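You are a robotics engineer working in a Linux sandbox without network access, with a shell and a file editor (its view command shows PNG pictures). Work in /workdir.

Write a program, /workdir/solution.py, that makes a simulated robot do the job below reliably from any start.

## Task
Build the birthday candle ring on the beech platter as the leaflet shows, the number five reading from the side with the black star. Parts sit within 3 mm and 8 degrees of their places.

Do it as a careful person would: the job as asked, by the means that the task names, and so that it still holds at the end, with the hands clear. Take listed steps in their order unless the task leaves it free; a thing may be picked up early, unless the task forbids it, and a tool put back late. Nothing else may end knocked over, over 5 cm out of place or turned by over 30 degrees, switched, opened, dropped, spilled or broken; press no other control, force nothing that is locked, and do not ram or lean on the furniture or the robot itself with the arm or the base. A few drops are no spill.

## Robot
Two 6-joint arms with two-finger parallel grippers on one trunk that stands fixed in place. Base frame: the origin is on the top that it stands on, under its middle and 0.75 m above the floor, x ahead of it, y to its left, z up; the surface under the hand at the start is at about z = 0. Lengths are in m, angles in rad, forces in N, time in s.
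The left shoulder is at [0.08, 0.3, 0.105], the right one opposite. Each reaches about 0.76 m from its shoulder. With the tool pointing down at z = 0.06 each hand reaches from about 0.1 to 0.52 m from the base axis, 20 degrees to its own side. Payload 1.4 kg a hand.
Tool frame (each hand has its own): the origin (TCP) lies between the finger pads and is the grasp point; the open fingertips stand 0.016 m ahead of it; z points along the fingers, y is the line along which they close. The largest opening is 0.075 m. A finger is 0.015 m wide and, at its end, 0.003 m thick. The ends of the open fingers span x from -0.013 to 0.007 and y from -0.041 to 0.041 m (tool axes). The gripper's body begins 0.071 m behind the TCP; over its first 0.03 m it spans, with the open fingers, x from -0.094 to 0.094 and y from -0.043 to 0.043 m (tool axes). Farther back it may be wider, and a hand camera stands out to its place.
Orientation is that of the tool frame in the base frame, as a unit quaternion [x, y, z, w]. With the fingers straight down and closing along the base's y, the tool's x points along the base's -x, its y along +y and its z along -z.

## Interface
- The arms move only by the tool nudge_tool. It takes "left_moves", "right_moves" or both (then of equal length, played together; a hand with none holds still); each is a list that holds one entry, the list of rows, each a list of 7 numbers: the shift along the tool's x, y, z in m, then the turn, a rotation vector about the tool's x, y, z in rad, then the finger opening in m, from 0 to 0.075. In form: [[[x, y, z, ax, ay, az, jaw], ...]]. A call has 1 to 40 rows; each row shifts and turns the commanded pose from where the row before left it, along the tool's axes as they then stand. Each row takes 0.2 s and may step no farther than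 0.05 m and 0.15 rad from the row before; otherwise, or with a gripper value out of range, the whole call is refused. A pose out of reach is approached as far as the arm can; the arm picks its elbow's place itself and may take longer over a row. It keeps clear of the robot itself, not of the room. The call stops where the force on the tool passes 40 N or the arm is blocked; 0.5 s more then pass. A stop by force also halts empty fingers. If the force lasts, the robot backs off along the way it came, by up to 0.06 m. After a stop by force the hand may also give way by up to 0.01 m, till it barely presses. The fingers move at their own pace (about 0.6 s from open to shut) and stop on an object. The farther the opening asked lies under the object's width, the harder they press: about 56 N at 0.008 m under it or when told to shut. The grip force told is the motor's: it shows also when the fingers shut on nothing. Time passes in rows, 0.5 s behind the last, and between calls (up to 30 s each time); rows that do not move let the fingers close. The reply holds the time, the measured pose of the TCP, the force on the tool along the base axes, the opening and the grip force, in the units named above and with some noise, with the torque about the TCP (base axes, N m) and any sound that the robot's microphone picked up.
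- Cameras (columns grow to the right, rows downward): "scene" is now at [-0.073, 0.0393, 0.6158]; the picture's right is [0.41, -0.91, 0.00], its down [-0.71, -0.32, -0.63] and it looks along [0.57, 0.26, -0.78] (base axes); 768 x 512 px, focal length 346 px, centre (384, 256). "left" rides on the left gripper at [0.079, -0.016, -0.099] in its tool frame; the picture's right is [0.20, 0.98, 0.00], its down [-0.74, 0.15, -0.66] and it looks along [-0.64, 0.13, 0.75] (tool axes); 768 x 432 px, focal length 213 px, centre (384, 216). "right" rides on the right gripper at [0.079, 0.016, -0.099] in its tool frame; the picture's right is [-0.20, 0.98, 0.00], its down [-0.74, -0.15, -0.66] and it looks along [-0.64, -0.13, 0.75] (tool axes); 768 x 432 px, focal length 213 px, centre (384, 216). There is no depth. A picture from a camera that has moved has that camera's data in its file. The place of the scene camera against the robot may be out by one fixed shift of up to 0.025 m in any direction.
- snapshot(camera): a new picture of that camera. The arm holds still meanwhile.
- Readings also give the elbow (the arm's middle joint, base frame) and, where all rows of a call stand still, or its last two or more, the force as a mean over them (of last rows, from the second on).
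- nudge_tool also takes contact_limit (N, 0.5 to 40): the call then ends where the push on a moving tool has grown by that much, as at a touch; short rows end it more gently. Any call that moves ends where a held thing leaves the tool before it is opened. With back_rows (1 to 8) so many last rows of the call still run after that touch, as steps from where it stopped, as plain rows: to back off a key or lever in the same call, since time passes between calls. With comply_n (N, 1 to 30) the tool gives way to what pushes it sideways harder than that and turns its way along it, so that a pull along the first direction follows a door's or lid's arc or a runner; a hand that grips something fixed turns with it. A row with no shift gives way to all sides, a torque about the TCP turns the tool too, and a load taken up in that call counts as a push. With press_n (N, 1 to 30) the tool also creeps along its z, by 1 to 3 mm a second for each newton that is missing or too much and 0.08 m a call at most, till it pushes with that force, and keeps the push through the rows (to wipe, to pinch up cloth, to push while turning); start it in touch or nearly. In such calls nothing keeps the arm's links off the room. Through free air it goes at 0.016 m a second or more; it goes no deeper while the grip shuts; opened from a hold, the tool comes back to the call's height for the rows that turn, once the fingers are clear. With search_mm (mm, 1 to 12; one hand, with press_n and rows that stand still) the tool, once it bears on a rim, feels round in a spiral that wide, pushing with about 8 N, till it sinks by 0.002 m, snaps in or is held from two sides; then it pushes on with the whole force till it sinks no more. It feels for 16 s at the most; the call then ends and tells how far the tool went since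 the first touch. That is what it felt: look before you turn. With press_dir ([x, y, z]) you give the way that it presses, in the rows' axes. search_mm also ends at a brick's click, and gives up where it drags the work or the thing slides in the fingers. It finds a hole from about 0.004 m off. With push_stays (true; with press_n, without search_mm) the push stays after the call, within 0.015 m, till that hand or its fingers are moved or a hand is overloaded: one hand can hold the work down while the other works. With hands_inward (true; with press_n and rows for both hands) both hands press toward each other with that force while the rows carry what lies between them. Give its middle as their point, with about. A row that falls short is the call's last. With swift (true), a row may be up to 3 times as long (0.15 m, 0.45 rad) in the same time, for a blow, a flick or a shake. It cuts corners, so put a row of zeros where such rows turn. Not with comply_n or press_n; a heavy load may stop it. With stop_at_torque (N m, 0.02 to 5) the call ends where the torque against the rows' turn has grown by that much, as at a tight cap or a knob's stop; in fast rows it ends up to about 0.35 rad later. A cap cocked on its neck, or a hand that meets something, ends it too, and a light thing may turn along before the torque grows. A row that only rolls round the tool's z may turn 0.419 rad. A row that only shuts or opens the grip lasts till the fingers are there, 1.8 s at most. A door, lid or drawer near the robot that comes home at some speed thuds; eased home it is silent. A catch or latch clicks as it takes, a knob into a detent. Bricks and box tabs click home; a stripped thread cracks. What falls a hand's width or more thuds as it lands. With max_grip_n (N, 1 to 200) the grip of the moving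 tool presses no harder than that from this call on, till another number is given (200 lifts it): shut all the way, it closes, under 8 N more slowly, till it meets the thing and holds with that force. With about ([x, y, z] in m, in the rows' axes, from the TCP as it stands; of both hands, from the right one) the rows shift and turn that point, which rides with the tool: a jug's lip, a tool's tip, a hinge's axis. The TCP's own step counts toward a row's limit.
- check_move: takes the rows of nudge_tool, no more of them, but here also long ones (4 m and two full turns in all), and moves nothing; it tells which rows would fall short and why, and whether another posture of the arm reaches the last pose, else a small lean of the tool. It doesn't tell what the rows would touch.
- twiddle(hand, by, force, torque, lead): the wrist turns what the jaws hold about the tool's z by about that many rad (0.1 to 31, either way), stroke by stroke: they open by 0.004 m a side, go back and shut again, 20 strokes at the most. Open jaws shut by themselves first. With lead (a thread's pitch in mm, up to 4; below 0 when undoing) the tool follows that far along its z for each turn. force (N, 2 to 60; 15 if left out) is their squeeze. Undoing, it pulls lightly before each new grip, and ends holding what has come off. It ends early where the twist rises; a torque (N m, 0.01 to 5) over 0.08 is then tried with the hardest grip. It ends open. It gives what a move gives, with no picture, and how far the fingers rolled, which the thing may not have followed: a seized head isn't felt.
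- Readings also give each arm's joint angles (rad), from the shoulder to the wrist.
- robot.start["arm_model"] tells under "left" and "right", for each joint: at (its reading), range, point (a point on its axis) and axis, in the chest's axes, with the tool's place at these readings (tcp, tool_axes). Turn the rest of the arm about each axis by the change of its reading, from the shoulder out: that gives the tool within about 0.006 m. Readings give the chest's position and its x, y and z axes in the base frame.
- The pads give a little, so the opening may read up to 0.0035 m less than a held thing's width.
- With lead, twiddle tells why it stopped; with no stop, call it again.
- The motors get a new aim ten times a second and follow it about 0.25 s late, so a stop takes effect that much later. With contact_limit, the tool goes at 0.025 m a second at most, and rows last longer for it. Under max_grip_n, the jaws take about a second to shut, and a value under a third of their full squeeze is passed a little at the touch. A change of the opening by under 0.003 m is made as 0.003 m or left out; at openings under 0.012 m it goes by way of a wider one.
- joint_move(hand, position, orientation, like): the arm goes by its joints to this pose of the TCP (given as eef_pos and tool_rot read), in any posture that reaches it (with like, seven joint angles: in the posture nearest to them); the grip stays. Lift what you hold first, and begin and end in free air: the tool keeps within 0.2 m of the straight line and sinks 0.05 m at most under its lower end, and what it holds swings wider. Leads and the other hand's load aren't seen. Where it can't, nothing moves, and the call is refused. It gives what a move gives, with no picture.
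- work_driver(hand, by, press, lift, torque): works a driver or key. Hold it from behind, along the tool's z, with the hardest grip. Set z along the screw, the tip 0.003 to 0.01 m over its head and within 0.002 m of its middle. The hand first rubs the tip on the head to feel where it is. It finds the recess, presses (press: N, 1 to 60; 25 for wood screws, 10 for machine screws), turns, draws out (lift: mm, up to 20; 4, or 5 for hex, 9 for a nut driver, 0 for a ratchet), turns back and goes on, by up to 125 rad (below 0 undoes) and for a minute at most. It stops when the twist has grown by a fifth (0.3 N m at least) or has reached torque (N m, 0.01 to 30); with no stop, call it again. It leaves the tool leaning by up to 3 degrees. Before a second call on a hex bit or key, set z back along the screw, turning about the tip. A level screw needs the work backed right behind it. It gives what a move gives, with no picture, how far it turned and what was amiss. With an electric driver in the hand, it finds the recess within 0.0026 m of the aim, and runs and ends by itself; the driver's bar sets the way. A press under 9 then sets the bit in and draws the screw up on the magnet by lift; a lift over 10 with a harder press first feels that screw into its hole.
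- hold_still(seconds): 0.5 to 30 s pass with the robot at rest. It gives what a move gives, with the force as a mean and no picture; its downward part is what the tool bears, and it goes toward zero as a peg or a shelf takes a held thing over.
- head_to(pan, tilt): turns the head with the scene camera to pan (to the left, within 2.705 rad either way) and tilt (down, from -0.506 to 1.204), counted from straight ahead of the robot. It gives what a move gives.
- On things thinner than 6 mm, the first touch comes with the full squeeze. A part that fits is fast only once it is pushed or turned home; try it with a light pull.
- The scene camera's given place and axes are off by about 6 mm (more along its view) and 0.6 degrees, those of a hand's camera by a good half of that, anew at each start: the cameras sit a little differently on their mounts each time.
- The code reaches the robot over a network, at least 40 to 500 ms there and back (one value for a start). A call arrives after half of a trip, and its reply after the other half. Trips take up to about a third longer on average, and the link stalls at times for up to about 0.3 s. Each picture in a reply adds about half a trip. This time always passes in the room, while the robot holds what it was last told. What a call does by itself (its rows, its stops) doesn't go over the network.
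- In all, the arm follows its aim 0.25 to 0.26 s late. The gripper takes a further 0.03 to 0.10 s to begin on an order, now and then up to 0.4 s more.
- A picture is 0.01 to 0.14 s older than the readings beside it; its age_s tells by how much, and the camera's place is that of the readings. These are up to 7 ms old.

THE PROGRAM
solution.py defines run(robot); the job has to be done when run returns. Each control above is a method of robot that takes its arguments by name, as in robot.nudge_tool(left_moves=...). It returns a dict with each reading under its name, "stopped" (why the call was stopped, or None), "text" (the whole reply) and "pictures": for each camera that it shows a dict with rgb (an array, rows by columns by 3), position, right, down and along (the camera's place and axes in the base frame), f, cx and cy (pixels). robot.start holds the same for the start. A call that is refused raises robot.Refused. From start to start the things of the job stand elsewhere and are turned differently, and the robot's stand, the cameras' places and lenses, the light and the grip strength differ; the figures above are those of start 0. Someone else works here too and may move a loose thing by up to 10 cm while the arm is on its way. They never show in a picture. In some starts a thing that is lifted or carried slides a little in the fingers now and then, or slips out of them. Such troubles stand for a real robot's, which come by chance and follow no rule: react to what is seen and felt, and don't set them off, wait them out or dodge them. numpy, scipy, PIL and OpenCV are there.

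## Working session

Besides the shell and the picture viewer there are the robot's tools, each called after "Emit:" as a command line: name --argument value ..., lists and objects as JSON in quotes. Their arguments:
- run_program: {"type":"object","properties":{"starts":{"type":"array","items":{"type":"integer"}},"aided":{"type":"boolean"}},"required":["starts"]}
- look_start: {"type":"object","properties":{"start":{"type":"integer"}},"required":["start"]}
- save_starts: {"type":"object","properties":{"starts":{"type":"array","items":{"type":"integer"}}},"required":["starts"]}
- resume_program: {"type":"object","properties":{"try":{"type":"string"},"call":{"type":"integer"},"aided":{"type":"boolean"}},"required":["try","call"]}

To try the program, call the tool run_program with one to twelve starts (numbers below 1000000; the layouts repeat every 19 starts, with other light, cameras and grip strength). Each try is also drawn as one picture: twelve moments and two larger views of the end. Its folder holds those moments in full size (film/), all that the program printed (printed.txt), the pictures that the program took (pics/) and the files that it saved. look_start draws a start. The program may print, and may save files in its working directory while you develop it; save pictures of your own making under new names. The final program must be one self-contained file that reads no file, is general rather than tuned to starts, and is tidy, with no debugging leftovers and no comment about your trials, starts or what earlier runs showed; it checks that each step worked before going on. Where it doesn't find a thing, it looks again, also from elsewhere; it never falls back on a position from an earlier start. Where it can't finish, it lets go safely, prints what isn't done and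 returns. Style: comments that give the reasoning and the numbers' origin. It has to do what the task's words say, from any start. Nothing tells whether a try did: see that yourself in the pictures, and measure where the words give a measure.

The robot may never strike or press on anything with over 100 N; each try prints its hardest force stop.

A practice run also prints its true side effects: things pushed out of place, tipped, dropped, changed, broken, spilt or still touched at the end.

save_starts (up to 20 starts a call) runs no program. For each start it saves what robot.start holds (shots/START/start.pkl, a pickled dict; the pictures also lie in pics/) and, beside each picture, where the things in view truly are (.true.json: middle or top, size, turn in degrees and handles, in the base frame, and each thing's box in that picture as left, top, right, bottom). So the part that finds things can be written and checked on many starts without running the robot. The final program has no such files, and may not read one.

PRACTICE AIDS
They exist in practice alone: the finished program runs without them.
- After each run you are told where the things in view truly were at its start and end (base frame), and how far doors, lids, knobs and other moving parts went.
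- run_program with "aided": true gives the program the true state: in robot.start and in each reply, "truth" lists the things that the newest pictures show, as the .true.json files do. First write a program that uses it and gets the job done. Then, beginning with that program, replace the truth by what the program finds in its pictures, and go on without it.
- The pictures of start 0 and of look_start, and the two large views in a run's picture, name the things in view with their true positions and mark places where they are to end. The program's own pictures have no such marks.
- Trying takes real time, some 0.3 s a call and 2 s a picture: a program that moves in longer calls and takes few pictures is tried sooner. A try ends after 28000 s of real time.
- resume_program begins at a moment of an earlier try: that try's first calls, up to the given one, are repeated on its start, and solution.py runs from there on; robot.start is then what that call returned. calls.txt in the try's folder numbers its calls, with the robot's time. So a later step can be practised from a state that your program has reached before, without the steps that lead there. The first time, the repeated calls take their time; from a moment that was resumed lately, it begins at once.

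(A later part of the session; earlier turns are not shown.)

```bash
cd /workdir; cat src/65_cell.py src/70_planning.py
```

```text
# ======================================================================================
# The workplace: what is known of it, and looking at it
# ======================================================================================

# Beside the board stand a chair (left) and a bowl (right); the hand stays above both.
SURROUNDINGS = Body(Shape([Prism(box(-330, 500, 425, 800), 0, 140), Prism(box(-150, 400, -800, -385), 0, 70)],
                          spacing=0.05), np.eye(4))
TALLEST = 0.095          # a candle in its rack, with the wick
ARM_NOISE = np.linalg.inv(trust_of(0.8, 0.3))   # what the calibration leaves unexplained from pose to pose
# Where parts may lie: on and around the board.
GROUND = np.mgrid[-0.28:0.2:0.04, -0.38:0.4:0.04, 0.02:0.03].reshape(3, -1).T


def board_in(view):
    """The board's pose, but for a half turn: the wood-coloured rectangle in a top view made from the picture."""
    cell, corner = 0.005, np.array([-0.2, -0.8])
    ground = np.concatenate([np.stack(np.mgrid[:200, :380], -1) * cell + corner, np.full((200, 380, 1), BOARD_TOP * MM)], -1)
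    red, green, blue = np.moveaxis(np.log(view.sample(view.rgb, view.project(ground)) + 4.0), -1, 0)
    seen = view.shows(ground.reshape(-1, 3)).reshape(red.shape)
    warm, yellow = (c - np.median(c[seen]) for c in (red - green, green - blue))   # most of the room is grey
    wood = (warm > 0.05) & (warm < 0.4) & (yellow > 0.2) & (yellow < 0.9)
    votes, best = (np.where(wood, 1.0, -0.5) * seen).astype(np.float32), None
    offsets = np.stack(np.mgrid[-80:81, -80:81], -1) * cell
    half, middle = (KIT.shape.high - KIT.shape.low)[:2] / 2, KIT.shape.middle * (1, 1, 0)
    for yaw in np.arange(-90, 90, 2) * DEG:
        outside = (np.abs(offsets @ turn(2, yaw)[:2, :2]) - half).max(-1)
        scores = cv2.filter2D(votes, -1, np.where(outside < 0, 1.0, -1.0 * (outside < 0.03)), borderType=cv2.BORDER_CONSTANT)
        if best is None or scores.max() > best[0]:
            best = scores.max(), corner + cell * np.array(np.unravel_index(scores.argmax(), scores.shape)), yaw
    return [level(*best[1], 0, best[2] + half_turn) @ pose(-middle) for half_turn in (0, np.pi)]


class Cell:
    def __init__(self, robot):
        self.robot, self.base = robot, np.eye(4)   # base: the robot's place as the head's camera tells it
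        self.arms = [Arm(self, hand) for hand in HANDS]
        self.parts, self.floor = [], TALLEST   # until the parts are found, the hands stay above them all
        self.leaflet = self.working = None
        self.rng = np.random.default_rng(0)
        for arm in self.arms:
            arm.read(robot.start)

    def handicap(self, arm):
        """Changing arms takes time, and more so the first time."""
        return 0 if arm is self.working else 0.5 if arm.pictures else 1.5

    def call(self, control, **arguments):
        reply = getattr(self.robot, control)(**arguments)
        for arm in self.arms:
            arm.read(reply)
            if arm.held:
                arm.held.pose = arm.tool @ arm.grip
        return reply

    def bodies(self):
        return [KIT, *self.parts]

    def obstacles(self, *without):
        held = [arm.held for arm in self.arms]
        fixed = [KIT, SURROUNDINGS, self.leaflet, Body(POLE, self.base)]
        return [body for body in fixed + self.parts if body not in without and body not in held]

    def clearance(self, balls, bodies):
        """The room left by each of a stack of sets of balls."""
        centres, radii = balls[..., :3].reshape(-1, 3), balls[..., 3].ravel()
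        room = np.minimum(centres[:, 2] - radii - self.floor, FAR)
        for body in bodies:
            corners = apply(body.pose, np.array(np.meshgrid(*zip(body.shape.low, body.shape.high))).reshape(3, -1).T)
            near = np.flatnonzero(centres[:, 2] - radii < corners[:, 2].max() + FAR)
            for axis in (1, 0):
                beyond = np.abs(centres[near, axis] - corners[:, axis].mean()) - np.ptp(corners[:, axis]) / 2
                near = near[beyond < radii[near] + FAR]
            if len(near):
                room[near] = np.minimum(room[near], body.distance(centres[near], radii[near].max() + FAR) - radii[near])
        return room.reshape(balls.shape[:-1]).min(-1)

    def robot_balls(self, looking=None):
        """What hides things from the head's camera, or from that of the arm `looking`."""
        balls = []
        for arm in self.arms:
            links, hand = arm.balls(arm.q, arm.gap)
            balls += links[:3] if arm is looking else [*links, hand[::6] + (0, 0, 0, 0.004), hand[-len(PALM_BALLS) - 1:]]
        return np.vstack(balls)

    def find_kit(self):
        """Folds both arms away from the table, then finds the board with the head's camera, turning the head if need be."""
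        for arm in self.arms:
            folded = PARKED[arm.hand] * (0, 1, 1, 1, 1, 1)
            arm.send(tool_pose(arm.hand, arm.path([arm.q, folded, PARKED[arm.hand]], 0.024)))
        for pan in (None, 0.0, 0.8, -0.8):
            if pan is not None:
                self.call("head_to", pan=pan, tilt=1.0)
            picture = self.robot.snapshot(camera="scene")["pictures"]["scene"]
            camera, balls, found = camera_of(picture), self.robot_balls(), []
            for board in board_in(View(picture, camera, balls)):
                view = View(picture, inv(board) @ camera, moved_balls(inv(board), balls))
                found.append((locate_camera(view, [KIT], np.linalg.inv(trust_of(12, 1)), 0.6), view))
            fit, view = max(found, key=lambda pair: pair[0].support)
            if fit.support > 0.53 and fit.count > 300:
                self.base = view.camera @ inv(camera)
                for arm in self.arms:
                    arm.calibration = Calibration(arm.hand, self.base)
                return view
        raise Trouble("the board with the platter isn't to be seen")

    def look_from_head(self):
        picture = self.robot.snapshot(camera="scene")["pictures"]["scene"]
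        view = View(picture, self.base @ camera_of(picture), self.robot_balls())
        fit = locate_camera(view, self.bodies(), np.linalg.inv(trust_of(12, 0.8)), 0.6)
        return view if fit.support > 0.5 else None

    def look(self, arm):
        """A picture from the arm's camera, with that camera located. It trims the arm's pose and calibration."""
        picture = self.robot.snapshot(camera=arm.hand)["pictures"][arm.hand]
        calibration = arm.calibration
        arm.q = joints_for(arm.hand, camera_of(picture) @ inv(MOUNT[arm.hand]))
        expected, rates = calibration.expect(lambda: calibration.camera(arm.q))
        view = View(picture, expected, self.robot_balls(arm), calibration.mount(), arm.gap)
        standing = [body for body in self.bodies() if body is not arm.held]
        known = arm.pictures > 2
        fit = locate_camera(view, standing, rates @ calibration.covariance @ rates.T + 4 * ARM_NOISE, 0.45 if known else 0.65)
        view.located, view.fit = fit.support > 0.4 and fit.count > 300, fit
        if view.located:
            calibration.learn(expected, rates, fit.pose, ARM_NOISE + 9 * np.linalg.inv(fit.information + np.eye(6)))
            arm.pictures += 1
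            if known:
                arm.trim = step_to(calibration.frames(arm.q)[-1], view.camera @ inv(calibration.mount()))
        else:
            view.camera = nudged(calibration.frames(arm.q)[-1], arm.trim) @ calibration.mount()
        view.mount = calibration.mount()
        return view

    def learn_mount(self, arm, views):
        """The fingers' outlines show how the camera sits on the hand."""
        nominal, calibration = MOUNT[arm.hand], arm.calibration
        sights = [(View({"rgb": v.rgb, "f": v.f, "cx": v.centre[0] + 0.5, "cy": v.centre[1] + 0.5}, nominal),
                   *finger_edges(nominal, v.gap)) for v in views]
        fit = Fit(sights, nominal, nominal, trust_of(3, 0.3) * len(views), (6, 5, 4, 3) + FINE)
        if fit.support > 0.4:
            expected, rates = calibration.expect(calibration.mount)
            noise = np.linalg.inv(fit.information / len(views) + np.eye(6)) + np.linalg.inv(trust_of(0.2, 0.03))
            calibration.learn(expected, rates, nominal @ inv(fit.pose) @ nominal, noise)
        return fit

    def look_at(self, arm, points, weights):
        """Takes the arm to where its camera sees the most of the weighted points, from near by and with
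        enough of the kit in the picture to locate it, and looks."""
        q = self.rng.uniform((-2, -0.9, 0.9, 0.5, -0.7, -1.9), (2, 1.0, 2.6, 1.48, 0.7, 1.9), (6000, 6))
        tools = arm.calibration.frames(q)[-1]
        usable = (tools[:, 2, 3] > 0.1) & (tools[:, 2, 3] < 0.22) & (tilt_of(tools) > 130 * DEG)
        q, cameras = q[usable], inv(tools[usable] @ MOUNT[arm.hand])

        def sharpness(points):
            """1 for a point that is seen from 0.25 m or less, falling off beyond; 0 behind the hand or outside."""
            x, y, z = np.moveaxis(apply(cameras, points), -1, 0)
            seen = (np.abs(x) < 1.5 * z) & (np.abs(y) < 0.9 * z) & ((y < -0.25 * z) | (np.abs(x) > 0.85 * z))
            return seen * np.minimum(0.25 / size(np.stack([x, y, z], -1)), 1) ** 2

        merit = sharpness(points) @ weights * np.minimum(sharpness(KIT.shape.points[::60]).mean(1) / 0.3, 1) ** 2
        q = q[np.argsort(-merit * (1 - 0.05 * np.abs(q - arm.q).max(1)))[:150]]
        for goal in q[arm.clearance(q, arm.jaw, self.obstacles(), arm.load()) > 0.015][:3]:
            try:
                arm.travel(goal)
                return self.look(arm)
            except Trouble:
                continue
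        raise Trouble("no place to look from")


# ======================================================================================
# Choosing a grasp: one hold on the part has to suit both where it lies and where it goes.
# Costs are in rough units of risk; 1 is about that of working with the hand tipped by 45 degrees.
# ======================================================================================

# Where on the pads the part is taken (tool x and z, mm) and what that costs: deeper holds better.
PAD_SPOTS = ((-3, 3, 0), (-2, 8.5, 0.15), (0, 11.5, 0.4), (1, 13.5, 1.0))
PLAY = 11 * MM        # the fingers open this much wider than the part, some five times the aim's error
REGRASP_COST = 3.0


class Holds:
    """All holds on a kind of part, as poses of the tool in the part's frame."""

    def __init__(self, kind):
        rows = [(pose(np.array(point) * MM, frame @ turn(2, side) @ turn(1, angle) @ FINGERS_DOWN) @ pose((-x * MM, 0, -z * MM)),
                 (x * MM, 0, z * MM), width * MM, cost + spot_cost)
                for point, frame, width, cost in kind.grips for side in ((0, np.pi) if kind.turns == 1 else (0,))
                for angle in np.arange(-180, 180, 7.5) * DEG for x, z, spot_cost in PAD_SPOTS]
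        self.kind = kind
        self.tools, self.spots, self.widths, self.costs = (np.array(column) for column in zip(*rows))


def way_out(tools, kind, T):
    """The shift that takes the open fingers off a part at T: up, but in the plane of the pads."""
    across = tools[..., :3, 1]
    way = unit(UP - across * across[..., 2:])
    tips = apply(tools, np.array([(FINGER_FRONT, 0, 15.9), (-4.7, 0, 15.9)]) * MM)[..., 2].min(-1)
    return way * np.maximum(apply(T, kind.skin)[:, 2].max() + 8 * MM - tips, 25 * MM)[..., None]


def tool_costs(arm, tools, jaw, kind, T, bodies, limit=np.inf):
    """The cost of working on the part at T with the tool at each of the poses; inf where it can't be done."""
    tilts = np.pi - tilt_of(tools)
    costs = np.where(tilts < 70 * DEG, (tilts / (45 * DEG)) ** 2, np.inf)
    k = np.flatnonzero(costs < limit)
    out = way_out(tools[k], kind, T)
    q = np.array([arm.joints(shifted(tools[k], share * out)) for share in (0, 0.5, 1)])
    room = arm.calibration.room(q).min(0)
    # Joints that are nearly in line or near a limit follow small corrections badly.
    costs[k] += np.where(room > JOINT_SPARE, np.maximum(1 - room / 0.25, 0) ** 2 + 0.3 * q[0, :, 4] ** 2, np.inf)
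    q, k = q[:, costs[k] < limit], k[costs[k] < limit]
    for stage in range(3):
        if len(k):
            gap = arm.clearance(q[stage], jaw, bodies + [Body(kind.shape, T)] * (stage == 0), other=PARKED[arm.other.hand])
            costs[k] += np.where(gap > 0, np.maximum(1 - gap / (4 * MM), 0) ** 2 * (1.5 if stage == 0 else 0.5), np.inf)
            q, k = q[:, gap > 0], k[gap > 0]
    return costs


def hold_costs(arm, holds, T, bodies, wanted):
    """For each wanted hold, the least cost over the part's symmetries, and the part's pose that has it."""
    poses = T @ holds.kind.spins
    costs = np.full((len(holds.tools), len(poses)), np.inf)
    for width in np.unique(holds.widths[wanted]):
        k = wanted & (holds.widths == width)
        tools = (poses @ holds.tools[k, None]).reshape(-1, 4, 4)
        costs[k] = tool_costs(arm, tools, width + PLAY, holds.kind, T, bodies).reshape(-1, len(poses))
    return costs.min(1), poses[costs.argmin(1)]


class Plan:
    """With this arm and hold, the part is taken at the pose `start` and put down in the place."""

    def __init__(self, cost, arm, holds, k, start, place):
        self.cost, self.arm, self.start, self.place = cost, arm, start, place
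        self.hold, self.spot, self.width = holds.tools[k], holds.spots[k], holds.widths[k]


def resting_places(cell, part, bodies):
    """Where a part may be put down to be taken anew, with what that costs: its rack, or free stretches of the top."""
    kind, places = part.kind, []
    yaws = np.arange(0, 360 / kind.turns, 45) * DEG
    for seat in kind.seats:
        if is_free(kind, seat[None], bodies)[0] and len(places) < 4:
            depth = height_map(seat[None, :3, 3] + (0.009, 0, 0), [KIT], 0)[0] / MM - BOARD_TOP
            places += [(0.5, Place("rack", kind, seat @ level(yaw=yaw), depth)) for yaw in ((0, np.pi) if kind is FIVE else yaws)]
    spots = np.mgrid[-0.24:0.12:0.01, -0.32:0.33:0.01, 0:1].reshape(3, -1).T
    ring = np.insert(circle(1)[::3], 2, 0, axis=1) * (size((kind.shape.high - kind.shape.low)[:2]) / 2 + 0.008)
    heights = height_map((spots[:, None] + np.r_[ring, ring / 2]).reshape(-1, 3), [KIT], 0).reshape(len(spots), -1)
    spots[:, 2] = heights[:, 0]
    spots = spots[(np.ptp(heights, axis=1) == 0) & (heights[:, 0] <= BOARD_TOP * MM)]
    room = np.min([body.distance(spots + 0.012 * UP, 0.15) for body in bodies if body is not KIT], 0) - size(ring[0])
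    for arm in cell.arms * 2 * (kind is not CANDLE):   # a candle would topple or roll
        reach = size((spots - apply(cell.base, ARM_BASE[arm.hand]))[:, :2])
        merit = np.where(room > 0.005, np.minimum(room, 0.04) - 0.25 * np.abs(reach - 0.33), -np.inf)
        if len(spots) and merit.max() > -0.05:
            spot = spots[merit.argmax()]
            room = np.minimum(room, size(spots - spot) - 0.08)
            for k, rest in enumerate(kind.rests[:2] if kind is CUP else kind.rests[:1]):
                places += [(0 if kind in QUARTERS else 1 + k, Place("top", kind, level(*spot, yaw) @ rest, 0))
                           for yaw in (np.arange(0, 360, 45) * DEG if k else yaws)]
    return places


def plan_move(cell, part, place, bodies, detours=True):
    """The first move of the cheapest way that brings the part to the place (None: to any resting
    place), if need be by way of one or two resting places. None if there is no way."""
    holds, arms = Holds(part.kind), cell.arms
    base = np.array([holds.costs + cell.handicap(arm) for arm in arms])

    def costs_at(T, wanted):
        return [np.array(column) for column in zip(*(hold_costs(arm, holds, T, bodies, k) for arm, k in zip(arms, wanted)))]

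    def plan(costs, target):
        a, k = np.unravel_index(costs.argmin(), costs.shape)
        return Plan(costs[a, k], arms[a], holds, k, starts[a, k], target)

    taking, starts = costs_at(part.pose, base < np.inf)
    if taking.min() == np.inf:
        return None
    plans = [plan(base + taking + costs_at(place.pose, taking < np.inf)[0], place)] if place else []
    if not place or detours and plans[0].cost > base.min() + 2 * REGRASP_COST:
        everywhere = base < np.inf
        ending = costs_at(place.pose, everywhere)[0] if place else None
        rests = [(cost + REGRASP_COST, rest) for cost, rest in resting_places(cell, part, bodies)
                 if size(step_to(rest.pose, part.pose) * (1, 1, 1, 0.05, 0.05, 0.05)) > 0.02]
        for wanted in ((taking < np.inf) | (ending < np.inf), everywhere) if place else (taking < np.inf,):
            there = [costs_at(rest.pose, wanted)[0] for _, rest in rests]
            onward = [cost + ((base + costs + ending).min() if place else 0) for (cost, _), costs in zip(rests, there)]
            if wanted is everywhere:
                onward = [cost + min((base + costs + other).min() + more for other, more in zip(there, onward))
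                          for (cost, _), costs in zip(rests, there)]
            plans += [plan(base + taking + costs + more, rest) for costs, more, (_, rest) in zip(there, onward, rests)]
            if any(plan.cost < np.inf for plan in plans):
                break
    return min((plan for plan in plans if plan.cost < np.inf), key=lambda plan: plan.cost, default=None)
```

```bash
cd /workdir; cat src/40_vision.py
```

```text
# ======================================================================================
# Pictures. Poses are measured by sliding a model's edges onto the picture's edges. That
# is good to a fraction of a pixel, and a pixel is 0.6 mm at the fingertips.
# ======================================================================================

def camera_of(picture):
    u, _, v = np.linalg.svd(np.array([picture["right"], picture["down"], picture["along"]]).T)
    return pose(picture["position"], u @ v)


class View:
    """A picture, its camera's pose and what the robot hides in it: the arms' balls and, for a
    hand's camera, that hand (mount: the camera in the tool's frame, gap: between its fingers)."""

    def __init__(self, picture, camera, balls=np.zeros((0, 4)), mount=None, gap=OPEN):
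        self.rgb, self.f, self.centre = picture["rgb"], picture["f"], np.array([picture["cx"], picture["cy"]]) - 0.5
        self.camera, self.balls, self.mount, self.gap = camera, balls, mount, gap
        smooth = cv2.GaussianBlur(self.rgb.astype(np.float32), (0, 0), 0.6)
        grey = smooth.mean(2, keepdims=True)
        self.image = grey + np.float32(1.8) * (smooth - grey)   # colour counts for more than shading
        # The lens's blur, from how much steeper the strongest edges are than after a blur of 2 pixels;
        # 1 is the usual lens, for which they are 2.8 times as steep.
        steep, soft = (np.hypot(*np.gradient(g)) for g in (grey[..., 0], cv2.GaussianBlur(grey, (0, 0), 1.9)))
        ratio = np.median((cv2.dilate(steep, np.ones((3, 3))) / (soft + 1e-3))[soft >= np.percentile(soft, 98)])
        self.blur = float(np.sqrt((2.8 ** 2 - 1) / (np.clip(ratio, 1.8, 3.2) ** 2 - 1)))

    @property
    def eye(self):
        return self.camera[:3, 3]

    def project(self, points):
        local = (points - self.eye) @ self.camera[:3, :3]
        return self.centre + self.f * local[..., :2] / np.maximum(local[..., 2:], 1e-4)

    def rays(self, pixels):
        flat = (pixels - self.centre) / self.f
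        return np.concatenate([flat, np.ones_like(flat[..., :1])], -1) @ self.camera[:3, :3].T

    def inside(self, pixels):
        return ((pixels > 3) & (pixels < np.array(self.rgb.shape[1::-1]) - 4)).all(-1)

    def shows(self, points, bodies=()):
        """Which points are in the picture, and hidden neither by the robot nor by one of the bodies."""
        shown = self.inside(self.project(points))
        ways, centres = points[shown] - self.eye, self.balls[:, :3] - self.eye
        along = np.clip(unit(ways) @ centres.T, 0, size(ways)[:, None])
        nearest = (centres ** 2).sum(1) - 2 * along * (unit(ways) @ centres.T) + along ** 2
        shown[shown] = (nearest > self.balls[:, 3] ** 2).all(1)
        if self.mount is not None:
            eye, local = self.mount[:3, 3], apply(self.mount @ inv(self.camera), points[shown])
            hidden = PALM_HULL.blocks(eye, local, 0)
            for side in (1, -1):
                flip, out = np.array([1, side, 1]), np.array([0, self.gap / 2, 0])
                for hull in FINGER_HULLS:
                    hidden |= hull.blocks(eye * flip - out, local * flip - out, 1.2 * MM)
            shown[shown] = ~hidden
        for body in bodies:
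            if shown.any():
                shown[shown] = ~body.blocks(self.eye, points[shown])
        return shown

    def edges_of(self, body, others, spacing=2):
        """Points, `spacing` pixels apart, and directions of the body's edges that can be seen."""
        shape = body.shape
        towards = apply(inv(body.pose), self.eye) - shape.points
        first, second = (towards * shape.first).sum(1) > 0, (towards * shape.second).sum(1) > 0
        k = np.flatnonzero((first != second) | (first & second & shape.corner))
        points = apply(body.pose, shape.points[k])
        cells = (np.clip(self.project(points), -9, 999) // spacing).astype(int)
        _, single = np.unique(cells @ (1, 1024), return_index=True)
        single = single[self.shows(points[single], [body, *(b for b in others if b is not body)])]
        return points[single], shape.directions[k[single]] @ body.pose[:3, :3].T

    def sample(self, image, pixels):
        columns, rows = np.moveaxis(pixels.astype(np.float32), -1, 0)
        return cv2.remap(image, columns, rows, cv2.INTER_LINEAR, borderMode=cv2.BORDER_REPLICATE)

    def match(self, points, directions, reach):
        """For each model edge: how many pixels aside the picture's likeliest edge lies (within about
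        `reach`), how clear it is (0 to 1), and the pixels that the model's edge moves for each metre."""
        pixels = self.project(points)
        along = unit(self.project(points + 1e-4 * directions) - pixels)
        across = along[:, ::-1] * (1, -1)
        steps = np.arange(-np.ceil(2 * reach) - 1, np.ceil(2 * reach) + 1.1, 0.5)
        lines = pixels[:, None] + steps[:, None] * across[:, None]
        profile = sum(self.sample(self.image, lines + k * along[:, None]) for k in (-1, 0, 1)) / 3
        slope = size(profile[:, 2:] - profile[:, :-2])
        peaks = (slope[:, 1:-1] >= slope[:, :-2]) & (slope[:, 1:-1] > slope[:, 2:])
        merit = peaks * np.sqrt(slope[:, 1:-1]) * np.exp(-0.5 * (steps[2:-2] / reach) ** 2)
        row, k = np.arange(len(points)), merit.argmax(1) + 1
        before, top, after = slope[row, k - 1], slope[row, k], slope[row, k + 1]
        offsets = steps[k + 1] + np.clip(0.25 * (before - after) / np.minimum(before - 2 * top + after, -1e-6), -0.3, 0.3)
        # Grain and noise give slopes of up to 4 % of the brightness a pixel, clear edges 19 % and more.
        clear = np.clip((self.blur * top / (profile[row, k + 1].mean(1) + 25) - 0.04) / 0.15, 0, 1) * peaks.any(1)
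        local = (points - self.eye) @ self.camera[:3, :3]
        rates = np.c_[across, -(across * local[:, :2]).sum(1) / local[:, 2]] * self.f / local[:, 2:]
        return offsets, clear, rates @ self.camera[:3, :3].T


class Fit:
    """Moves a rigid set of edges from `start` until they lie on the pictures' edges.
    sights: (view, points, directions), as the edges stand at `start`.
    guess, trust: the pose expected and its inverse covariance (for steps as in `nudged`).
    reaches: the search widths in pixels, one for each round.
    Gives pose, support (the share of the edges that found a clear match), count and information."""

    def __init__(self, sights, start, guess, trust, reaches):
        sights = [sight for sight in sights if len(sight[1])]
        self.pose, self.support, self.information = start, 0.0, np.zeros((6, 6))
        self.count = sum(len(points) for _, points, _ in sights)
        for reach in reaches if sights else ():
            moved, rows = self.pose @ inv(start), []
            for view, points, directions in sights:
                points = apply(moved, points)
                offsets, clear, rates = view.match(points, directions @ moved[:3, :3].T, reach)
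                rows.append(np.c_[rates, np.cross(points - self.pose[:3, 3], rates), offsets, clear])
            rows = np.vstack(rows)
            J, offsets, clear = rows[:, :6], rows[:, 6], rows[:, 7]
            pull, weights = trust @ step_to(self.pose, guess), clear
            for _ in range(5):   # matches that disagree with the rest lose their weight
                self.information = (J.T * weights) @ J * (2 / reach) ** 2
                step = np.linalg.solve(self.information + trust, J.T @ (weights * offsets) * (2 / reach) ** 2 + pull)
                misses = offsets - J @ step
                weights = clear / (1 + (misses / (0.4 * reach)) ** 2) ** 2
            self.pose = nudged(self.pose, step)
            self.support = np.mean(clear * np.exp(-0.5 * (misses / 0.6) ** 2))


def trust_of(shift, turning):
    """Inverse covariance from standard deviations: mm along and degrees about the three axes."""
    return np.diag(np.r_[np.broadcast_to(shift, 3) * MM, np.broadcast_to(turning, 3) * DEG] ** -2.0)


COARSE, FINE = (10, 8, 6, 4, 3), (2.5, 2, 1.5, 1.5)


def landmarks():
    """Two sets of pairs of points: inside and outside the board's rim; beside and on the star and the slot."""
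    loop = KIT.shape.prisms[0].loops[0]
    rim, side = along_loop(loop, 0.025)
    inward = unit(np.roll(loop, -1, 0) - loop)[side, ::-1] * (-1, 1)
    across = [(np.c_[rim + d * inward, np.full(len(rim), BOARD_TOP * MM)], np.c_[rim - d * inward, np.zeros(len(rim))])
              for d in (2 * MM, 7 * MM, 18 * MM)]
    dark = np.repeat([(*STAR.mean(0), PLATTER_TOP), (0, 0, SLOT_TOP)], 6, axis=0)
    beside = dark + np.array([(*on_ring(a, 20), 0) for a in range(0, 720, 60)])
    return np.concatenate(across, 1), np.array([beside, dark]) * MM


def likely_cameras(view, covariance, rng):
    """Poses, best first, under which the board's rim parts yellowish wood from grey and star and slot fall
    on black. That works from 40 pixels off, where the edges alone would lock onto the wrong neighbours."""
    rgb = np.log(cv2.GaussianBlur(view.rgb.astype(np.float32), (0, 0), 1.5) + 20)
    cues = [rgb[..., 1] - rgb[..., 2], rgb.mean(2) / 2]
    steps, root = np.zeros((1, 6)), np.linalg.cholesky(covariance)
    for spread in (1.5, 0.7, 0.5, 0.3, 0.2, 0.1):   # each round scatters about the best of the round before
        steps = steps[rng.integers(0, min(len(steps), 40), 800)] + spread * rng.normal(size=(800, 6))
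        moves = steps @ root.T
        cameras = pose(view.eye + moves[:, :3], Rotation.from_rotvec(moves[:, 3:]).as_matrix() @ view.camera[:3, :3])
        merit = -0.25 * (steps ** 2).sum(1)
        for cue, pairs in zip(cues, landmarks()):
            local = np.array([apply(inv(cameras), points) for points in pairs])
            pixels = view.centre + view.f * local[..., :2] / np.maximum(local[..., 2:], 1e-4)
            contrast = np.clip(view.sample(cue, pixels[0]) - view.sample(cue, pixels[1]), -0.3, 0.3)
            merit += (contrast * view.inside(pixels).all(0)).sum(1)
        order = np.argsort(-merit)
        steps = steps[order]
    return cameras[order]


def locate_camera(view, bodies, covariance, good_enough):
    """Corrects the view's camera by the bodies' edges; covariance is that of its present pose.
    Starts afresh from other likely poses until the support is good enough. Returns the best Fit."""
    guess, trust, rng = view.camera, np.linalg.inv(covariance), np.random.default_rng(0)

    def fitted(camera, reaches, spacing):
        view.camera = camera
        edges = [np.vstack(column) for column in zip(*(view.edges_of(body, bodies, spacing) for body in bodies))]
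        # Fit moves the edges, so the camera's prior and result are turned round.
        fit = Fit([(view, *edges)], camera, camera @ inv(guess) @ camera, trust, reaches)
        fit.pose, view.camera = camera @ inv(fit.pose) @ camera, guess
        return fit

    best = fitted(guess, COARSE[2:] + FINE[1:3], 5)
    for _ in range(3):
        if best.support < good_enough:
            fits = [fitted(start, COARSE[2:] + FINE[1:3], 5) for start in likely_cameras(view, covariance, rng)[:40:10]]
            best = max(best, *fits, key=lambda fit: fit.support)
    best = fitted(best.pose, FINE, 3)
    view.camera = best.pose
    return best


def finger_edges(mount, gap):
    """Points and directions, in the tool's frame, of the fingers' outlines as their camera sees them."""
    points, directions = [], []
    for side in (1, -1):
        lines = [[(FINGER_FRONT, thick, z) for z, _, thick in FINGER[[0, 2, 3]]]]
        if gap / 2 - side * mount[1, 3] > 0.006:   # the camera looks onto this finger's pad
            lines.append([(FINGER_FRONT, 0, 15.9), (-4.7, 0, 15.9), (-18.5, 0, 0), (-36.8, 1.35, -20), (-53.3, 2.5, -38)])
        for line in lines:
            line = (np.array(line) * MM + (0, gap / 2, 0)) * (1, side, 1)
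            for a, b in zip(line, line[1:]):
                points.append(a + np.linspace(0.12, 0.88, 8)[:, None] * (b - a))
                directions.append(np.tile(unit(b - a), (8, 1)))
    return np.vstack(points), np.vstack(directions)
```

```bash
cd /workdir; cat src/45_finding.py
```

```text
# ======================================================================================
# Finding parts. Several pictures vote on where in space each paint is; the poses that fill
# those places best are then fitted by their edges, and the edges decide.
# ======================================================================================

# Colours are taken as log(red/green) and log(green/blue), which light and shade leave alone. A camera's
# cast is taken out by the board, which lies at BOARD_COLOUR from grey. Paints: hue and its spread
# (degrees) and distance from grey, as measured in the hand cameras' pictures.
BOARD_COLOUR = np.array([0.17, 0.32])
PAINTS = {"red": (-4, 7, 1.2), "orange": (41, 5, 0.95), "brass": (71, 5, 0.86), "wax": (71.5, 3, 0.37),
          "yellow": (81, 4, 1.25), "green": (148, 9, 0.88), "teal": (177, 9, 0.85), "blue": (214, 9, 0.82),
          "purple": (297, 9, 0.78), "pink": (328, 8, 1.02)}
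BOARD_POINTS = np.mgrid[-0.15:0.135:0.01, -0.33:0.335:0.01, 0.011:0.012].reshape(3, -1).T


class Colours:
    """How much each pixel of a located view looks like each paint, from 0 to 1."""

    def __init__(self, view, bodies, cast):
        logs = np.log(cv2.GaussianBlur(view.rgb.astype(np.float32), (0, 0), 0.7) + 8)
        chroma = logs[..., :2] - logs[..., 1:]
        board = view.project(BOARD_POINTS[view.shows(BOARD_POINTS, bodies)])
        self.cast = np.median(view.sample(chroma, board[None])[0], 0) - BOARD_COLOUR if len(board) > 150 else cast
        self.strength, self.hue = cv2.cartToPolar(*(chroma[..., k] - np.float32(self.cast[k]) for k in (0, 1)))

    def __getitem__(self, paint):
        hue, spread, strength = PAINTS[paint]
        off = (wrap(self.hue - hue * DEG) / (spread * DEG)) ** 2 + ((self.strength / strength - 1) / 0.22) ** 2
        return np.minimum(1.5 * np.exp(-0.5 * off), 1)


def sharpness(view, points):
    """1 where a pixel covers 1.2 mm or less, falling off with the pixel's area."""
    return np.minimum(1.2 * MM * view.f / size(points - view.eye), 1) ** 2


def presence(part, view, bodies):
    """How much of the part is in sight (weighed by sharpness), and how much of that shows its paint."""
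    points = apply(part.pose, part.kind.core)
    points = points[view.shows(points, [body for body in bodies if body is not part])]
    if not len(points):
        return 0.0, 0.0
    paint = view.sample(view.colours[part.kind.paint], view.project(points)[None]).mean()
    return len(points) / len(part.kind.core) * sharpness(view, part.middle), paint


def fit_part(part, views, bodies, trust, reaches, guess=None):
    sights = [(view, *view.edges_of(part, bodies)) for view in views]
    centre = pose(part.shape.middle)   # turning about the middle keeps shift and turn apart
    fit = Fit(sights, part.pose @ centre, (part.pose if guess is None else guess) @ centre, trust, reaches)
    fit.pose = fit.pose @ inv(centre)
    return fit


def height_map(points, bodies, margin):
    """The height of the top that lies under each point, at least `margin` inside that top's outline."""
    heights = np.zeros(len(points))
    for body in bodies:
        for prism in body.shape.prisms:
            inside = prism.outline_distance(apply(inv(body.pose), points)) < -margin
            heights = np.maximum(heights, inside * (body.pose[2, 3] + prism.box[1, 2]))
    return heights


def floors_among(bodies):
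    return [KIT] + [body for body in bodies if isinstance(body, Part) and body.kind in QUARTERS and body.place]


LYING_FLAT = trust_of((2, 2, 0.2), (0.2, 0.2, 4))


def drop(kind, T, bodies):
    """How far a part would sink straight down; a stem finds its hole from some millimetres off."""
    for seat in kind.seats:
        if tilt_of(T) < 10 * DEG and size((T - seat)[:2, 3]) < 4 * MM:
            return T[2, 3] - seat[2, 3]
    skin = apply(T, kind.skin)
    return (skin[:, 2] - height_map(skin, floors_among(bodies), 2 * MM)).min()


def at_rest(part, bodies):
    """The pose nearest to the part's in which it rests flat on whatever is under it."""
    kind = part.kind
    T, rest = max(((T, rest) for T in part.pose @ kind.spins for rest in kind.rests), key=lambda p: p[0][2, :3] @ p[1][2, :3])
    R = T[:3, :3] @ rest[:3, :3].T
    T = level(*part.middle[:2], 0, np.arctan2(R[1, 0] - R[0, 1], R[0, 0] + R[1, 1])) @ rest
    return shifted(T, -drop(kind, T, bodies) * UP)


def refit(part, views, bodies, reaches):
    """Fits a loose part near its present pose. It is taken to rest flat, unless it fits clearly better
    askew and then touches the ground."""
    others = [body for body in bodies if body is not part]
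    part.pose = fit_part(part, views, bodies, trust_of((5, 5, 2), (3, 3, 10)), reaches).pose
    askew = fit_part(part, views, bodies, trust_of((3, 3, 2), (4, 4, 5)), FINE)
    fit = askew
    for _ in range(2):   # the first round may shift it over a hole or an edge
        fit = fit_part(Part(part.kind, at_rest(Part(part.kind, fit.pose), bodies)), views, others, LYING_FLAT, FINE[1:])
    if askew.support > fit.support + 0.07 and abs(tilt_of(askew.pose) - tilt_of(fit.pose)) > 2.5 * DEG \
            and abs(drop(part.kind, askew.pose, bodies)) < 4 * MM:
        fit = askew
    part.pose, fit.askew = fit.pose, fit is askew
    return fit


def is_free(kind, poses, bodies):
    """Which of the poses don't run into another part."""
    points = apply(poses, kind.core[::4])
    free = np.ones(len(poses), bool)
    for body in bodies:
        if isinstance(body, Part):
            near = size(points[:, 0] - body.middle) < body.shape.radius + 2 * kind.shape.radius
            inside = body.distance(points[near].reshape(-1, 3), 0.005).reshape(-1, points.shape[1]) < 0
            free[near] &= inside.mean(1) < 0.12
    return free


class Votes:
    """The share of the pictures that show each paint at each voxel over and around the board."""

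    STEP, CORNER = 0.005, np.array([-0.32, -0.43, 0.0025])
    VOXELS = (np.stack(np.mgrid[:106, :172, :20], -1) * STEP + CORNER).astype(np.float32)

    def __init__(self, paints):
        self.views, self.seen = [], np.zeros(self.VOXELS.shape[:3], np.float32)
        self.sums = {paint: self.seen.copy() for paint in paints}

    def add(self, view):
        height, width = view.rgb.shape[:2]
        rays = view.rays(np.stack(np.meshgrid(np.arange(2, width, 4), np.arange(2, height, 4)), -1).reshape(-1, 2))
        ground = view.eye + rays * (view.eye[2] - 0.03) / np.maximum(-rays[:, 2:], 0.05)
        free = cv2.resize(view.shows(ground).reshape(height // 4, -1).astype(np.float32), (width, height))
        voxels = self.VOXELS.reshape(len(self.VOXELS), -1, 3)
        pixels = view.project(voxels).astype(np.float32)
        weights = (view.sample(free, pixels) * sharpness(view, voxels)).reshape(self.seen.shape)
        self.seen += weights
        for paint, total in self.sums.items():
            total += weights * view.sample(view.colours[paint], pixels).reshape(self.seen.shape)
        self.views.append(view)

    def share(self, paint, points):
        index = np.clip(((points - self.CORNER) / self.STEP + 0.5).astype(int), 0, np.array(self.seen.shape) - 1)
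        index = tuple(np.moveaxis(index, -1, 0))
        return self.sums[paint][index] / (self.seen[index] + 0.05)

    def guesses(self, kind, rests, spots):
        """Poses at the spots, in every turn of the rests, with the share of their volume that has the kind's paint."""
        poses = []
        for rest in rests:
            yaws = np.arange(0, 360 / (kind.turns if abs(rest[2, 2]) > 0.99 else 1), 15) * DEG
            turned = (pose(spots[:, None], turn(2, yaws)) @ rest).reshape(-1, 4, 4)
            poses.append(turned[self.share(kind.paint, apply(turned, kind.core[::8])).mean(1) > 0.25])
        poses = np.concatenate(poses)
        return poses[np.argsort(-self.share(kind.paint, apply(poses, kind.core)).mean(1))]

    def find(self, kind, count, bodies):
        """Up to `count` parts of the kind that aren't among the bodies yet."""
        found = []
        if kind.turns > 2:   # wax and brass stand out little from wood, but their racks are quickly tried
            for seat in kind.seats:
                found += self.accepted(kind, self.fits(kind, seat[None], bodies + found), bodies + found, 0.35)
        marked = (self.sums[kind.paint] > 0.5 * (self.seen + 0.05)).any(2).astype(np.uint8)
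        spots = self.VOXELS[cv2.dilate(marked, np.ones((3, 3), np.uint8)) > 0, 0] * (1, 1, 0)
        spots = np.unique(np.vstack([spots + height_map(spots, floors_among(bodies), margin)[:, None] * UP
                                     for margin in (-0.004, 0.004)]), axis=0)
        poses = self.guesses(kind, kind.rests, spots) if len(found) < count else []
        for _ in range(count + 6):
            if len(found) < count and len(poses):
                poses = poses[is_free(kind, poses, bodies + found)]
            if len(found) >= count or not len(poses):
                break
            middles = apply(poses, kind.shape.middle[None])[:, 0]
            here = size(middles - middles[0]) < 0.8 * kind.shape.radius
            fits = self.fits(kind, poses[here], bodies + found)
            if kind not in QUARTERS and 0.25 < max(fit.support for fit in fits) < 0.6:   # it may lean on something
                near = spots[size((spots - middles[0])[:, :2]) < kind.shape.radius]
                fits += self.fits(kind, self.guesses(kind, kind.leanings, near), bodies + found)
            found += self.accepted(kind, fits, bodies + found, 0.45)
            poses = poses[~here]
        return found[:count]

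    def best_views(self, part, bodies):
        return sorted(self.views, key=lambda view: -presence(part, view, bodies)[0])[:4]

    def fits(self, kind, poses, bodies):
        """Edge fits from the first poses of several attitudes."""
        fits, views = [], len(poses) and self.best_views(Part(kind, poses[0]), bodies)
        while len(poses) and len(fits) < 10 and not (fits and fits[-1].support > 0.75 and kind is not CUP):
            fits.append(refit(Part(kind, poses[0]), views, bodies, (6, 5, 4, 3, 2.5)))
            alike = np.einsum("nij,sij->ns", poses[:, :3, :3], (poses[0] @ kind.spins)[:, :3, :3]).max(1)
            poses = poses[alike < 1 + 2 * np.cos((10 if len(fits) < 3 else 35) * DEG)]
        return fits

    def accepted(self, kind, fits, bodies, least_support):
        """The part of the best fit, in a list, if edges and paint both bear it out."""
        fit = max(fits, key=lambda fit: (fit.support - 0.08 * fit.askew) * fit.count ** 0.3)
        part = Part(kind, fit.pose)
        sight, paint = np.array([presence(part, view, bodies) for view in self.best_views(part, bodies)]).T
        part.fit, part.paint = fit, sight @ paint / max(sight.sum(), 1e-6)
        painted = sight @ paint / (sight.sum() + 0.1)   # wax takes on its neighbours' colours, so edges may make up for it
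        sure = fit.support > least_support + 0.08 * fit.askew and painted > (0.35 if fit.support < 0.68 else 0.1)
        return [part] if sure and is_free(kind, part.pose[None], bodies)[0] else []


# The leaflet leans back by 30 degrees. Its origin is the middle of its foot; u runs to the right, v up the sheet (mm).
LEANING = pose(rotation=turn(1, 30 * DEG))
LEAFLET = Shape([Prism(box(-210, 210, 0, 308), -60, 0, frame=UPRIGHT)], spacing=0.02)
PICTURES = [(u, v) for u in (-135, 0, 135) for v in (50, 135, 223)]


def find_leaflet(views):
    """The leaflet behind the board, by its nine coloured pictures on white paper; None if they don't match."""
    rings = [np.vstack([circle(1)[::4] * radius + middle for middle in PICTURES]) for radius in (28, 41)]
    points = [apply(LEANING @ UPRIGHT, np.insert(ring, 2, 0, axis=1) * MM) for ring in rings]
    cues = [cv2.GaussianBlur(np.minimum(view.colours.strength, 0.3), (0, 0), 1) / 0.3 for view in views]
    best = level(0.2, -0.05)
    for step, counts in ((8 * MM, (8, 18, 5)), (1.5 * MM, (6, 5, 6))):
        grid = np.stack(np.meshgrid(*(np.arange(-n, n + 1) for n in counts)), -1).reshape(-1, 3) * step
        poses, middles, total, seen = best @ pose(grid * (1, 1, 0), turn(2, grid[:, 2] / 0.16)), apply(best, points[0]), 0, 1
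        for view, cue in zip(views, cues):
            weights = view.shows(middles) * sharpness(view, middles)
            inner, outer = (view.sample(cue, view.project(apply(poses, ring))) for ring in points)
            total, seen = total + (inner - outer) @ weights, seen + weights.sum()
        best = poses[total.argmax()]
    return Body(LEAFLET, best @ LEANING) if total.max() > 0.33 * seen else None
```

```bash
cd /workdir; cat dev/lib.py dev/ed.py dev/all8.sh dev/t10.py dev/t8.py dev/survey_run.py; (sh dev/all8.sh t10 > /tmp/t10.out 2>&1 &)
```

```text
# loads the program's parts for offline work
import glob,pickle,json,sys,os,time
for _f in sorted(glob.glob('/workdir/src/[1-8]*.py')): exec(compile(open(_f).read(),_f,'exec'))
np.set_printoptions(precision=2,suppress=True,linewidth=170)
def draw(view,bodies,k=2,others=None,col=(0,255,255),im=None):
    if im is None: im=cv2.resize(view.rgb,None,fx=k,fy=k,interpolation=cv2.INTER_CUBIC)
    for b in bodies:
        W,_=view.edges_of(b,others or bodies)
        for x,y in (view.project(W)+.5)*k-.5: cv2.circle(im,(int(x*16),int(y*16)),9,col,-1,cv2.LINE_AA,4)
    return im
def save(name,ims,nc=2):
    h=max(i.shape[0] for i in ims); w=max(i.shape[1] for i in ims); M=np.zeros((h*((len(ims)+nc-1)//nc),w*nc,3),'u1')
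    for n,i in enumerate(ims): M[n//nc*h:n//nc*h+i.shape[0],n%nc*w:n%nc*w+i.shape[1]]=i
    cv2.imwrite('/workdir/v/'+name+'.png',M[...,::-1])
def truth_K(things):
    p=[t for t in things if t['name']=='beech platter'][0]; return level(*p['centre'][:2],0,(p['yaw']+90)*DEG)
def load_survey(start):
    D=pickle.load(open(glob.glob(f'/workdir/runs/0[01]*_start{start}/survey.pkl')[0],'rb')); vs=[]
    for d in D['views']:
        v=View(dict(rgb=d['rgb'],f=d['f'],cx=d['centre'][0]+.5,cy=d['centre'][1]+.5),d['camera'],d['balls'],d['mount'],d['gap']); v.located=d.get('located',True); vs.append(v)
    K=truth_K(D['truth']); things={}
    for t in D['truth']: things[(t['name'],*t['centre'])]=t
    return vs,K,list(things.values()),D['state']
def load_pics(d):
    out=[]
    for f in sorted(glob.glob(d+'/pics/*.json')):
        if f.endswith('true.json') or '/000_' in f: continue
        p=json.load(open(f)); p['rgb']=cv2.imread(f[:-4]+'png')[...,::-1].copy(); p['name']=f[:-5].split('_')[-1]; out.append(p)
    return out
class Replay:
    def __init__(s,st):
        s.dir=glob.glob(f'/workdir/runs/0[01]*_start{st}')[0]; s.pics=load_pics(s.dir); s.k=0; s.start={}
        for h in HANDS:
            T=tool_pose(h,PARKED[h]); s.start.update({h+'_eef_pos':T[:3,3],h+'_tool_rot':Rotation.from_matrix(T[:3,:3]).as_quat(),h+'_finger_gap':.075,h+'_contact_force':[0,0,0],'stopped':None})
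    def nudge_tool(s,**k): return s.start
    def snapshot(s,camera): s.k+=1; return dict(pictures={camera:s.pics[s.k-1]})
def load_views(st):
    D=pickle.load(open(f'/workdir/cache/views_{st}.pkl','rb')); vs=[]
    for d in D['views']:
        v=View(dict(rgb=d['rgb'],f=d['f'],cx=d['centre'][0]+.5,cy=d['centre'][1]+.5),d['camera'],d['balls'],d['mount'],d['gap']); v.located=d.get('located',True); vs.append(v)
    return vs,D['things'],D['K']
KN={'red ring quarter':RED,'yellow ring quarter':YELLOW,'blue ring quarter':BLUE,'green ring quarter':GREEN,'number five':FIVE,'heart figure':HEART,'tree figure':TREE,'flower figure':FLOWER,'candle cup':CUP,'birthday candle':CANDLE}
def crops(vs,point,bodies=(),n=4,r=.06,px=380):
    out=[]
    for v in sorted([v for v in vs if v.shows(point[None])[0]],key=lambda v:-sharpness(v,point))[:n]:
        w=int(r*v.f/size(point-v.eye)); c=v.project(point); k=px/2/w
        M=np.array([[k,0,px/2-k*c[0]],[0,k,px/2-k*c[1]]]); 
        if v.mount is not None: M=np.array([[-k,0,px/2+k*c[0]],[0,-k,px/2+k*c[1]]])
        im=cv2.warpAffine(v.rgb,M,(px,px),flags=cv2.INTER_CUBIC)
        for b in bodies:
            for x,y in v.project(v.edges_of(b,bodies,1.5)[0])@M[:,:2].T+M[:,2]: cv2.circle(im,(int(x*16),int(y*16)),10,(0,255,255),-1,cv2.LINE_AA,4)
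        out.append(im)
    return out+[np.zeros((px,px,3),'u1')]*(n-len(out))
def sub(f,a,b):
    s=open(f).read(); assert a in s,(f,a); open(f,'w').write(s.replace(a,b))
def sub(f,a,b):
    f='/workdir/src/'+f if '/' not in f else f
    s=open(f).read(); assert a in s,(f,a); open(f,'w').write(s.replace(a,b))
def between(f,a,b,new):
    f='/workdir/src/'+f if '/' not in f else f
    s=open(f).read(); i=s.index(a); j=s.index(b,i) if b else len(s); open(f,'w').write(s[:i]+new+s[j:])
export OMP_NUM_THREADS=1 OPENBLAS_NUM_THREADS=1
python3 dev/$1.py $(seq 19 28) > /tmp/a.txt 2>&1 & python3 dev/$1.py $(seq 29 37) > /tmp/b.txt 2>&1; wait; cat /tmp/a.txt /tmp/b.txt
# offline planning of the whole job
exec(open('/workdir/dev/lib.py').read())
def offline_cell(st):
    vs,things,K=load_views(st); cell=Cell(Replay(st)); cell.base=inv(K); cell.floor=0; byname={k.name:k for k in KN.values()}
    for a in cell.arms: a.calibration=Calibration(a.hand,cell.base)
    cell.parts=[Part(byname[n],T) for n,T in pickle.load(open(f'cache/parts_{st}.pkl','rb'))]
    if st==26: cell.parts.append(Part(CUP,level(-.179,.331)))
    cell.leaflet=Body(LEAFLET,pickle.load(open(f'cache/leaf_{st}.pkl','rb'))); cell.working=min(cell.arms,key=lambda a:size(apply(cell.base,ARM_BASE[a.hand]))); return cell
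if __name__=='__main__':
  for st in map(int,sys.argv[1:]):
    cell=offline_cell(st); t=time.time(); o=[]
    for place in leaflet_steps():
        for k in range(3):
            C=[p for p in cell.parts if p.kind is place.kind and not p.place]
            P=[(plan_move(cell,p,place,cell.obstacles(p),False),p) for p in C]; P=[x for x in P if x[0] and x[0].cost<7]
            if not P: P=[x for x in [(plan_move(cell,p,place,cell.obstacles(p)),p) for p in C] if x[0]]
            if not P: o.append(place.kind.name[:3]+':NONE'); p=C[0]; p.pose=place.pose; break
            pl,p=min(P,key=lambda x:x[0].cost); cell.working=pl.arm; pl.arm.pictures=9; p.pose=pl.place.pose
            o.append('%s%s%.1f%s'%(place.kind.name[:3],pl.arm.hand[0].upper(),pl.cost,'' if pl.place is place else '>'+pl.place.name))
            if pl.place is place: break
        p.place=place; place.part=p
    print(st,' '.join(o),round(time.time()-t),flush=True)
exec(open('/workdir/dev/lib.py').read())
for st in map(int,sys.argv[1:]):
    vs,things,K=load_views(st); t=time.time(); votes=Votes(PAINTS); cast=np.zeros(2)
    for v in vs:
        v.colours=Colours(v,[KIT],cast); cast=v.colours.cast
        if v.located: votes.add(v)
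    t1=time.time()-t; parts=[]
    for k in KN.values(): parts+=votes.find(k,5 if k in(CUP,CANDLE) else 1,[KIT,*parts])
    L,m=find_leaflet(votes.views).pose,0; pickle.dump(L,open(f'cache/leaf_{st}.pkl','wb'))
    print('start',st,len(parts),'%.1f %.1f'%(t1,time.time()-t),'leaf',L[:2,3]*1e3,'%.1f %.1f %.2f'%(yaw_of(L)/DEG,tilt_of(L)/DEG,m))
    for p in parts:
        c=[t for t in things if KN.get(t['name']) is p.kind]; t=min(c,key=lambda t:size(t['kit']-p.middle)) if c else None
        if p.fit.support<.5 or p.paint<.45 or t and (size(p.middle-t['kit'])>.004 or abs(tilt_of(p.pose)/DEG-t['tilt'])>4 or p.kind.turns<3 and abs(wrap((yaw_of(p.pose)-t['yaw']*DEG+yaw_of(K)-np.pi/2)*p.kind.turns))>.06*p.kind.turns): print('  ',p.kind.name[:6].ljust(6),'%.2f %d %4d paint %.2f'%(p.fit.support,p.fit.askew,p.fit.count,p.paint),(p.middle*1e3).round(),'tilt %.0f'%(tilt_of(p.pose)/DEG),t and ((p.middle-t['kit'])*1e3).round(1),t and t['tilt'],t and p.kind.turns<3 and round(wrap((yaw_of(p.pose)-t['yaw']*DEG+yaw_of(K)-np.pi/2)*p.kind.turns)/DEG/p.kind.turns))
    pickle.dump([(p.kind.name,p.pose) for p in parts],open(f'cache/parts_{st}.pkl','wb'))

import pickle,io,contextlib,time,traceback
def run(robot):
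    with contextlib.redirect_stdout(open('out.txt','w')):
        try: go(robot)
        except Exception: print(traceback.format_exc())
def go(robot):
    np.set_printoptions(precision=2,suppress=True,linewidth=170)
    truth=list(robot.start.get('truth',[])); snap=robot.snapshot
    class R:
        start=robot.start
        def __getattr__(s,n): return getattr(robot,n)
        def snapshot(s,**k):
            r=snap(**k); truth.extend(r.get('truth',[])); return r
    t=time.process_time()
    cell=Cell(R()); views=[cell.find_kit()]; print('kit',cell.calibration.state[:4]*1e3,'true',inv(level(*truth[0]['centre'][:2],0,(truth[0]['yaw']+90)*DEG))[:2,3]*1e3,time.process_time()-t)
    cell.leaflet=Body(LEAFLET,level(.17,-.065))
    arm=min(cell.arms,key=lambda a:size(apply(cell.calibration.base(),ARM_BASE[a.hand])))
    w=np.ones(len(GROUND))
    for i in range(8):
        t=time.process_time()
        v=cell.look_at(arm,GROUND,w); views.append(v)
        seen=v.shows(GROUND); w*=1-.8*seen*np.minimum(.25/size(GROUND-v.eye),1)**2
        print(i,arm.q,v.located,arm.trim[:3]*1e3,arm.trim[3:]/DEG,w.mean(),w.max(),time.process_time()-t)
        if i==2: f=cell.learn_mount(arm,views[1:]); print('mount',f.support,cell.calibration._of(arm.hand)[2]*1e3)
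    print(cell.calibration.state[:4]*1e3,cell.calibration._of(arm.hand)/[[DEG],[DEG],[MM]])
    arm.travel(PARKED[arm.hand]*[-.9,1,1,1,1,1]); views.append(cell.look_from_head())
    pickle.dump(dict(views=[{k:x for k,x in vars(v).items() if k!='image'} for v in views if v],truth=truth,state=cell.calibration.state),open('survey.pkl','wb'))
```

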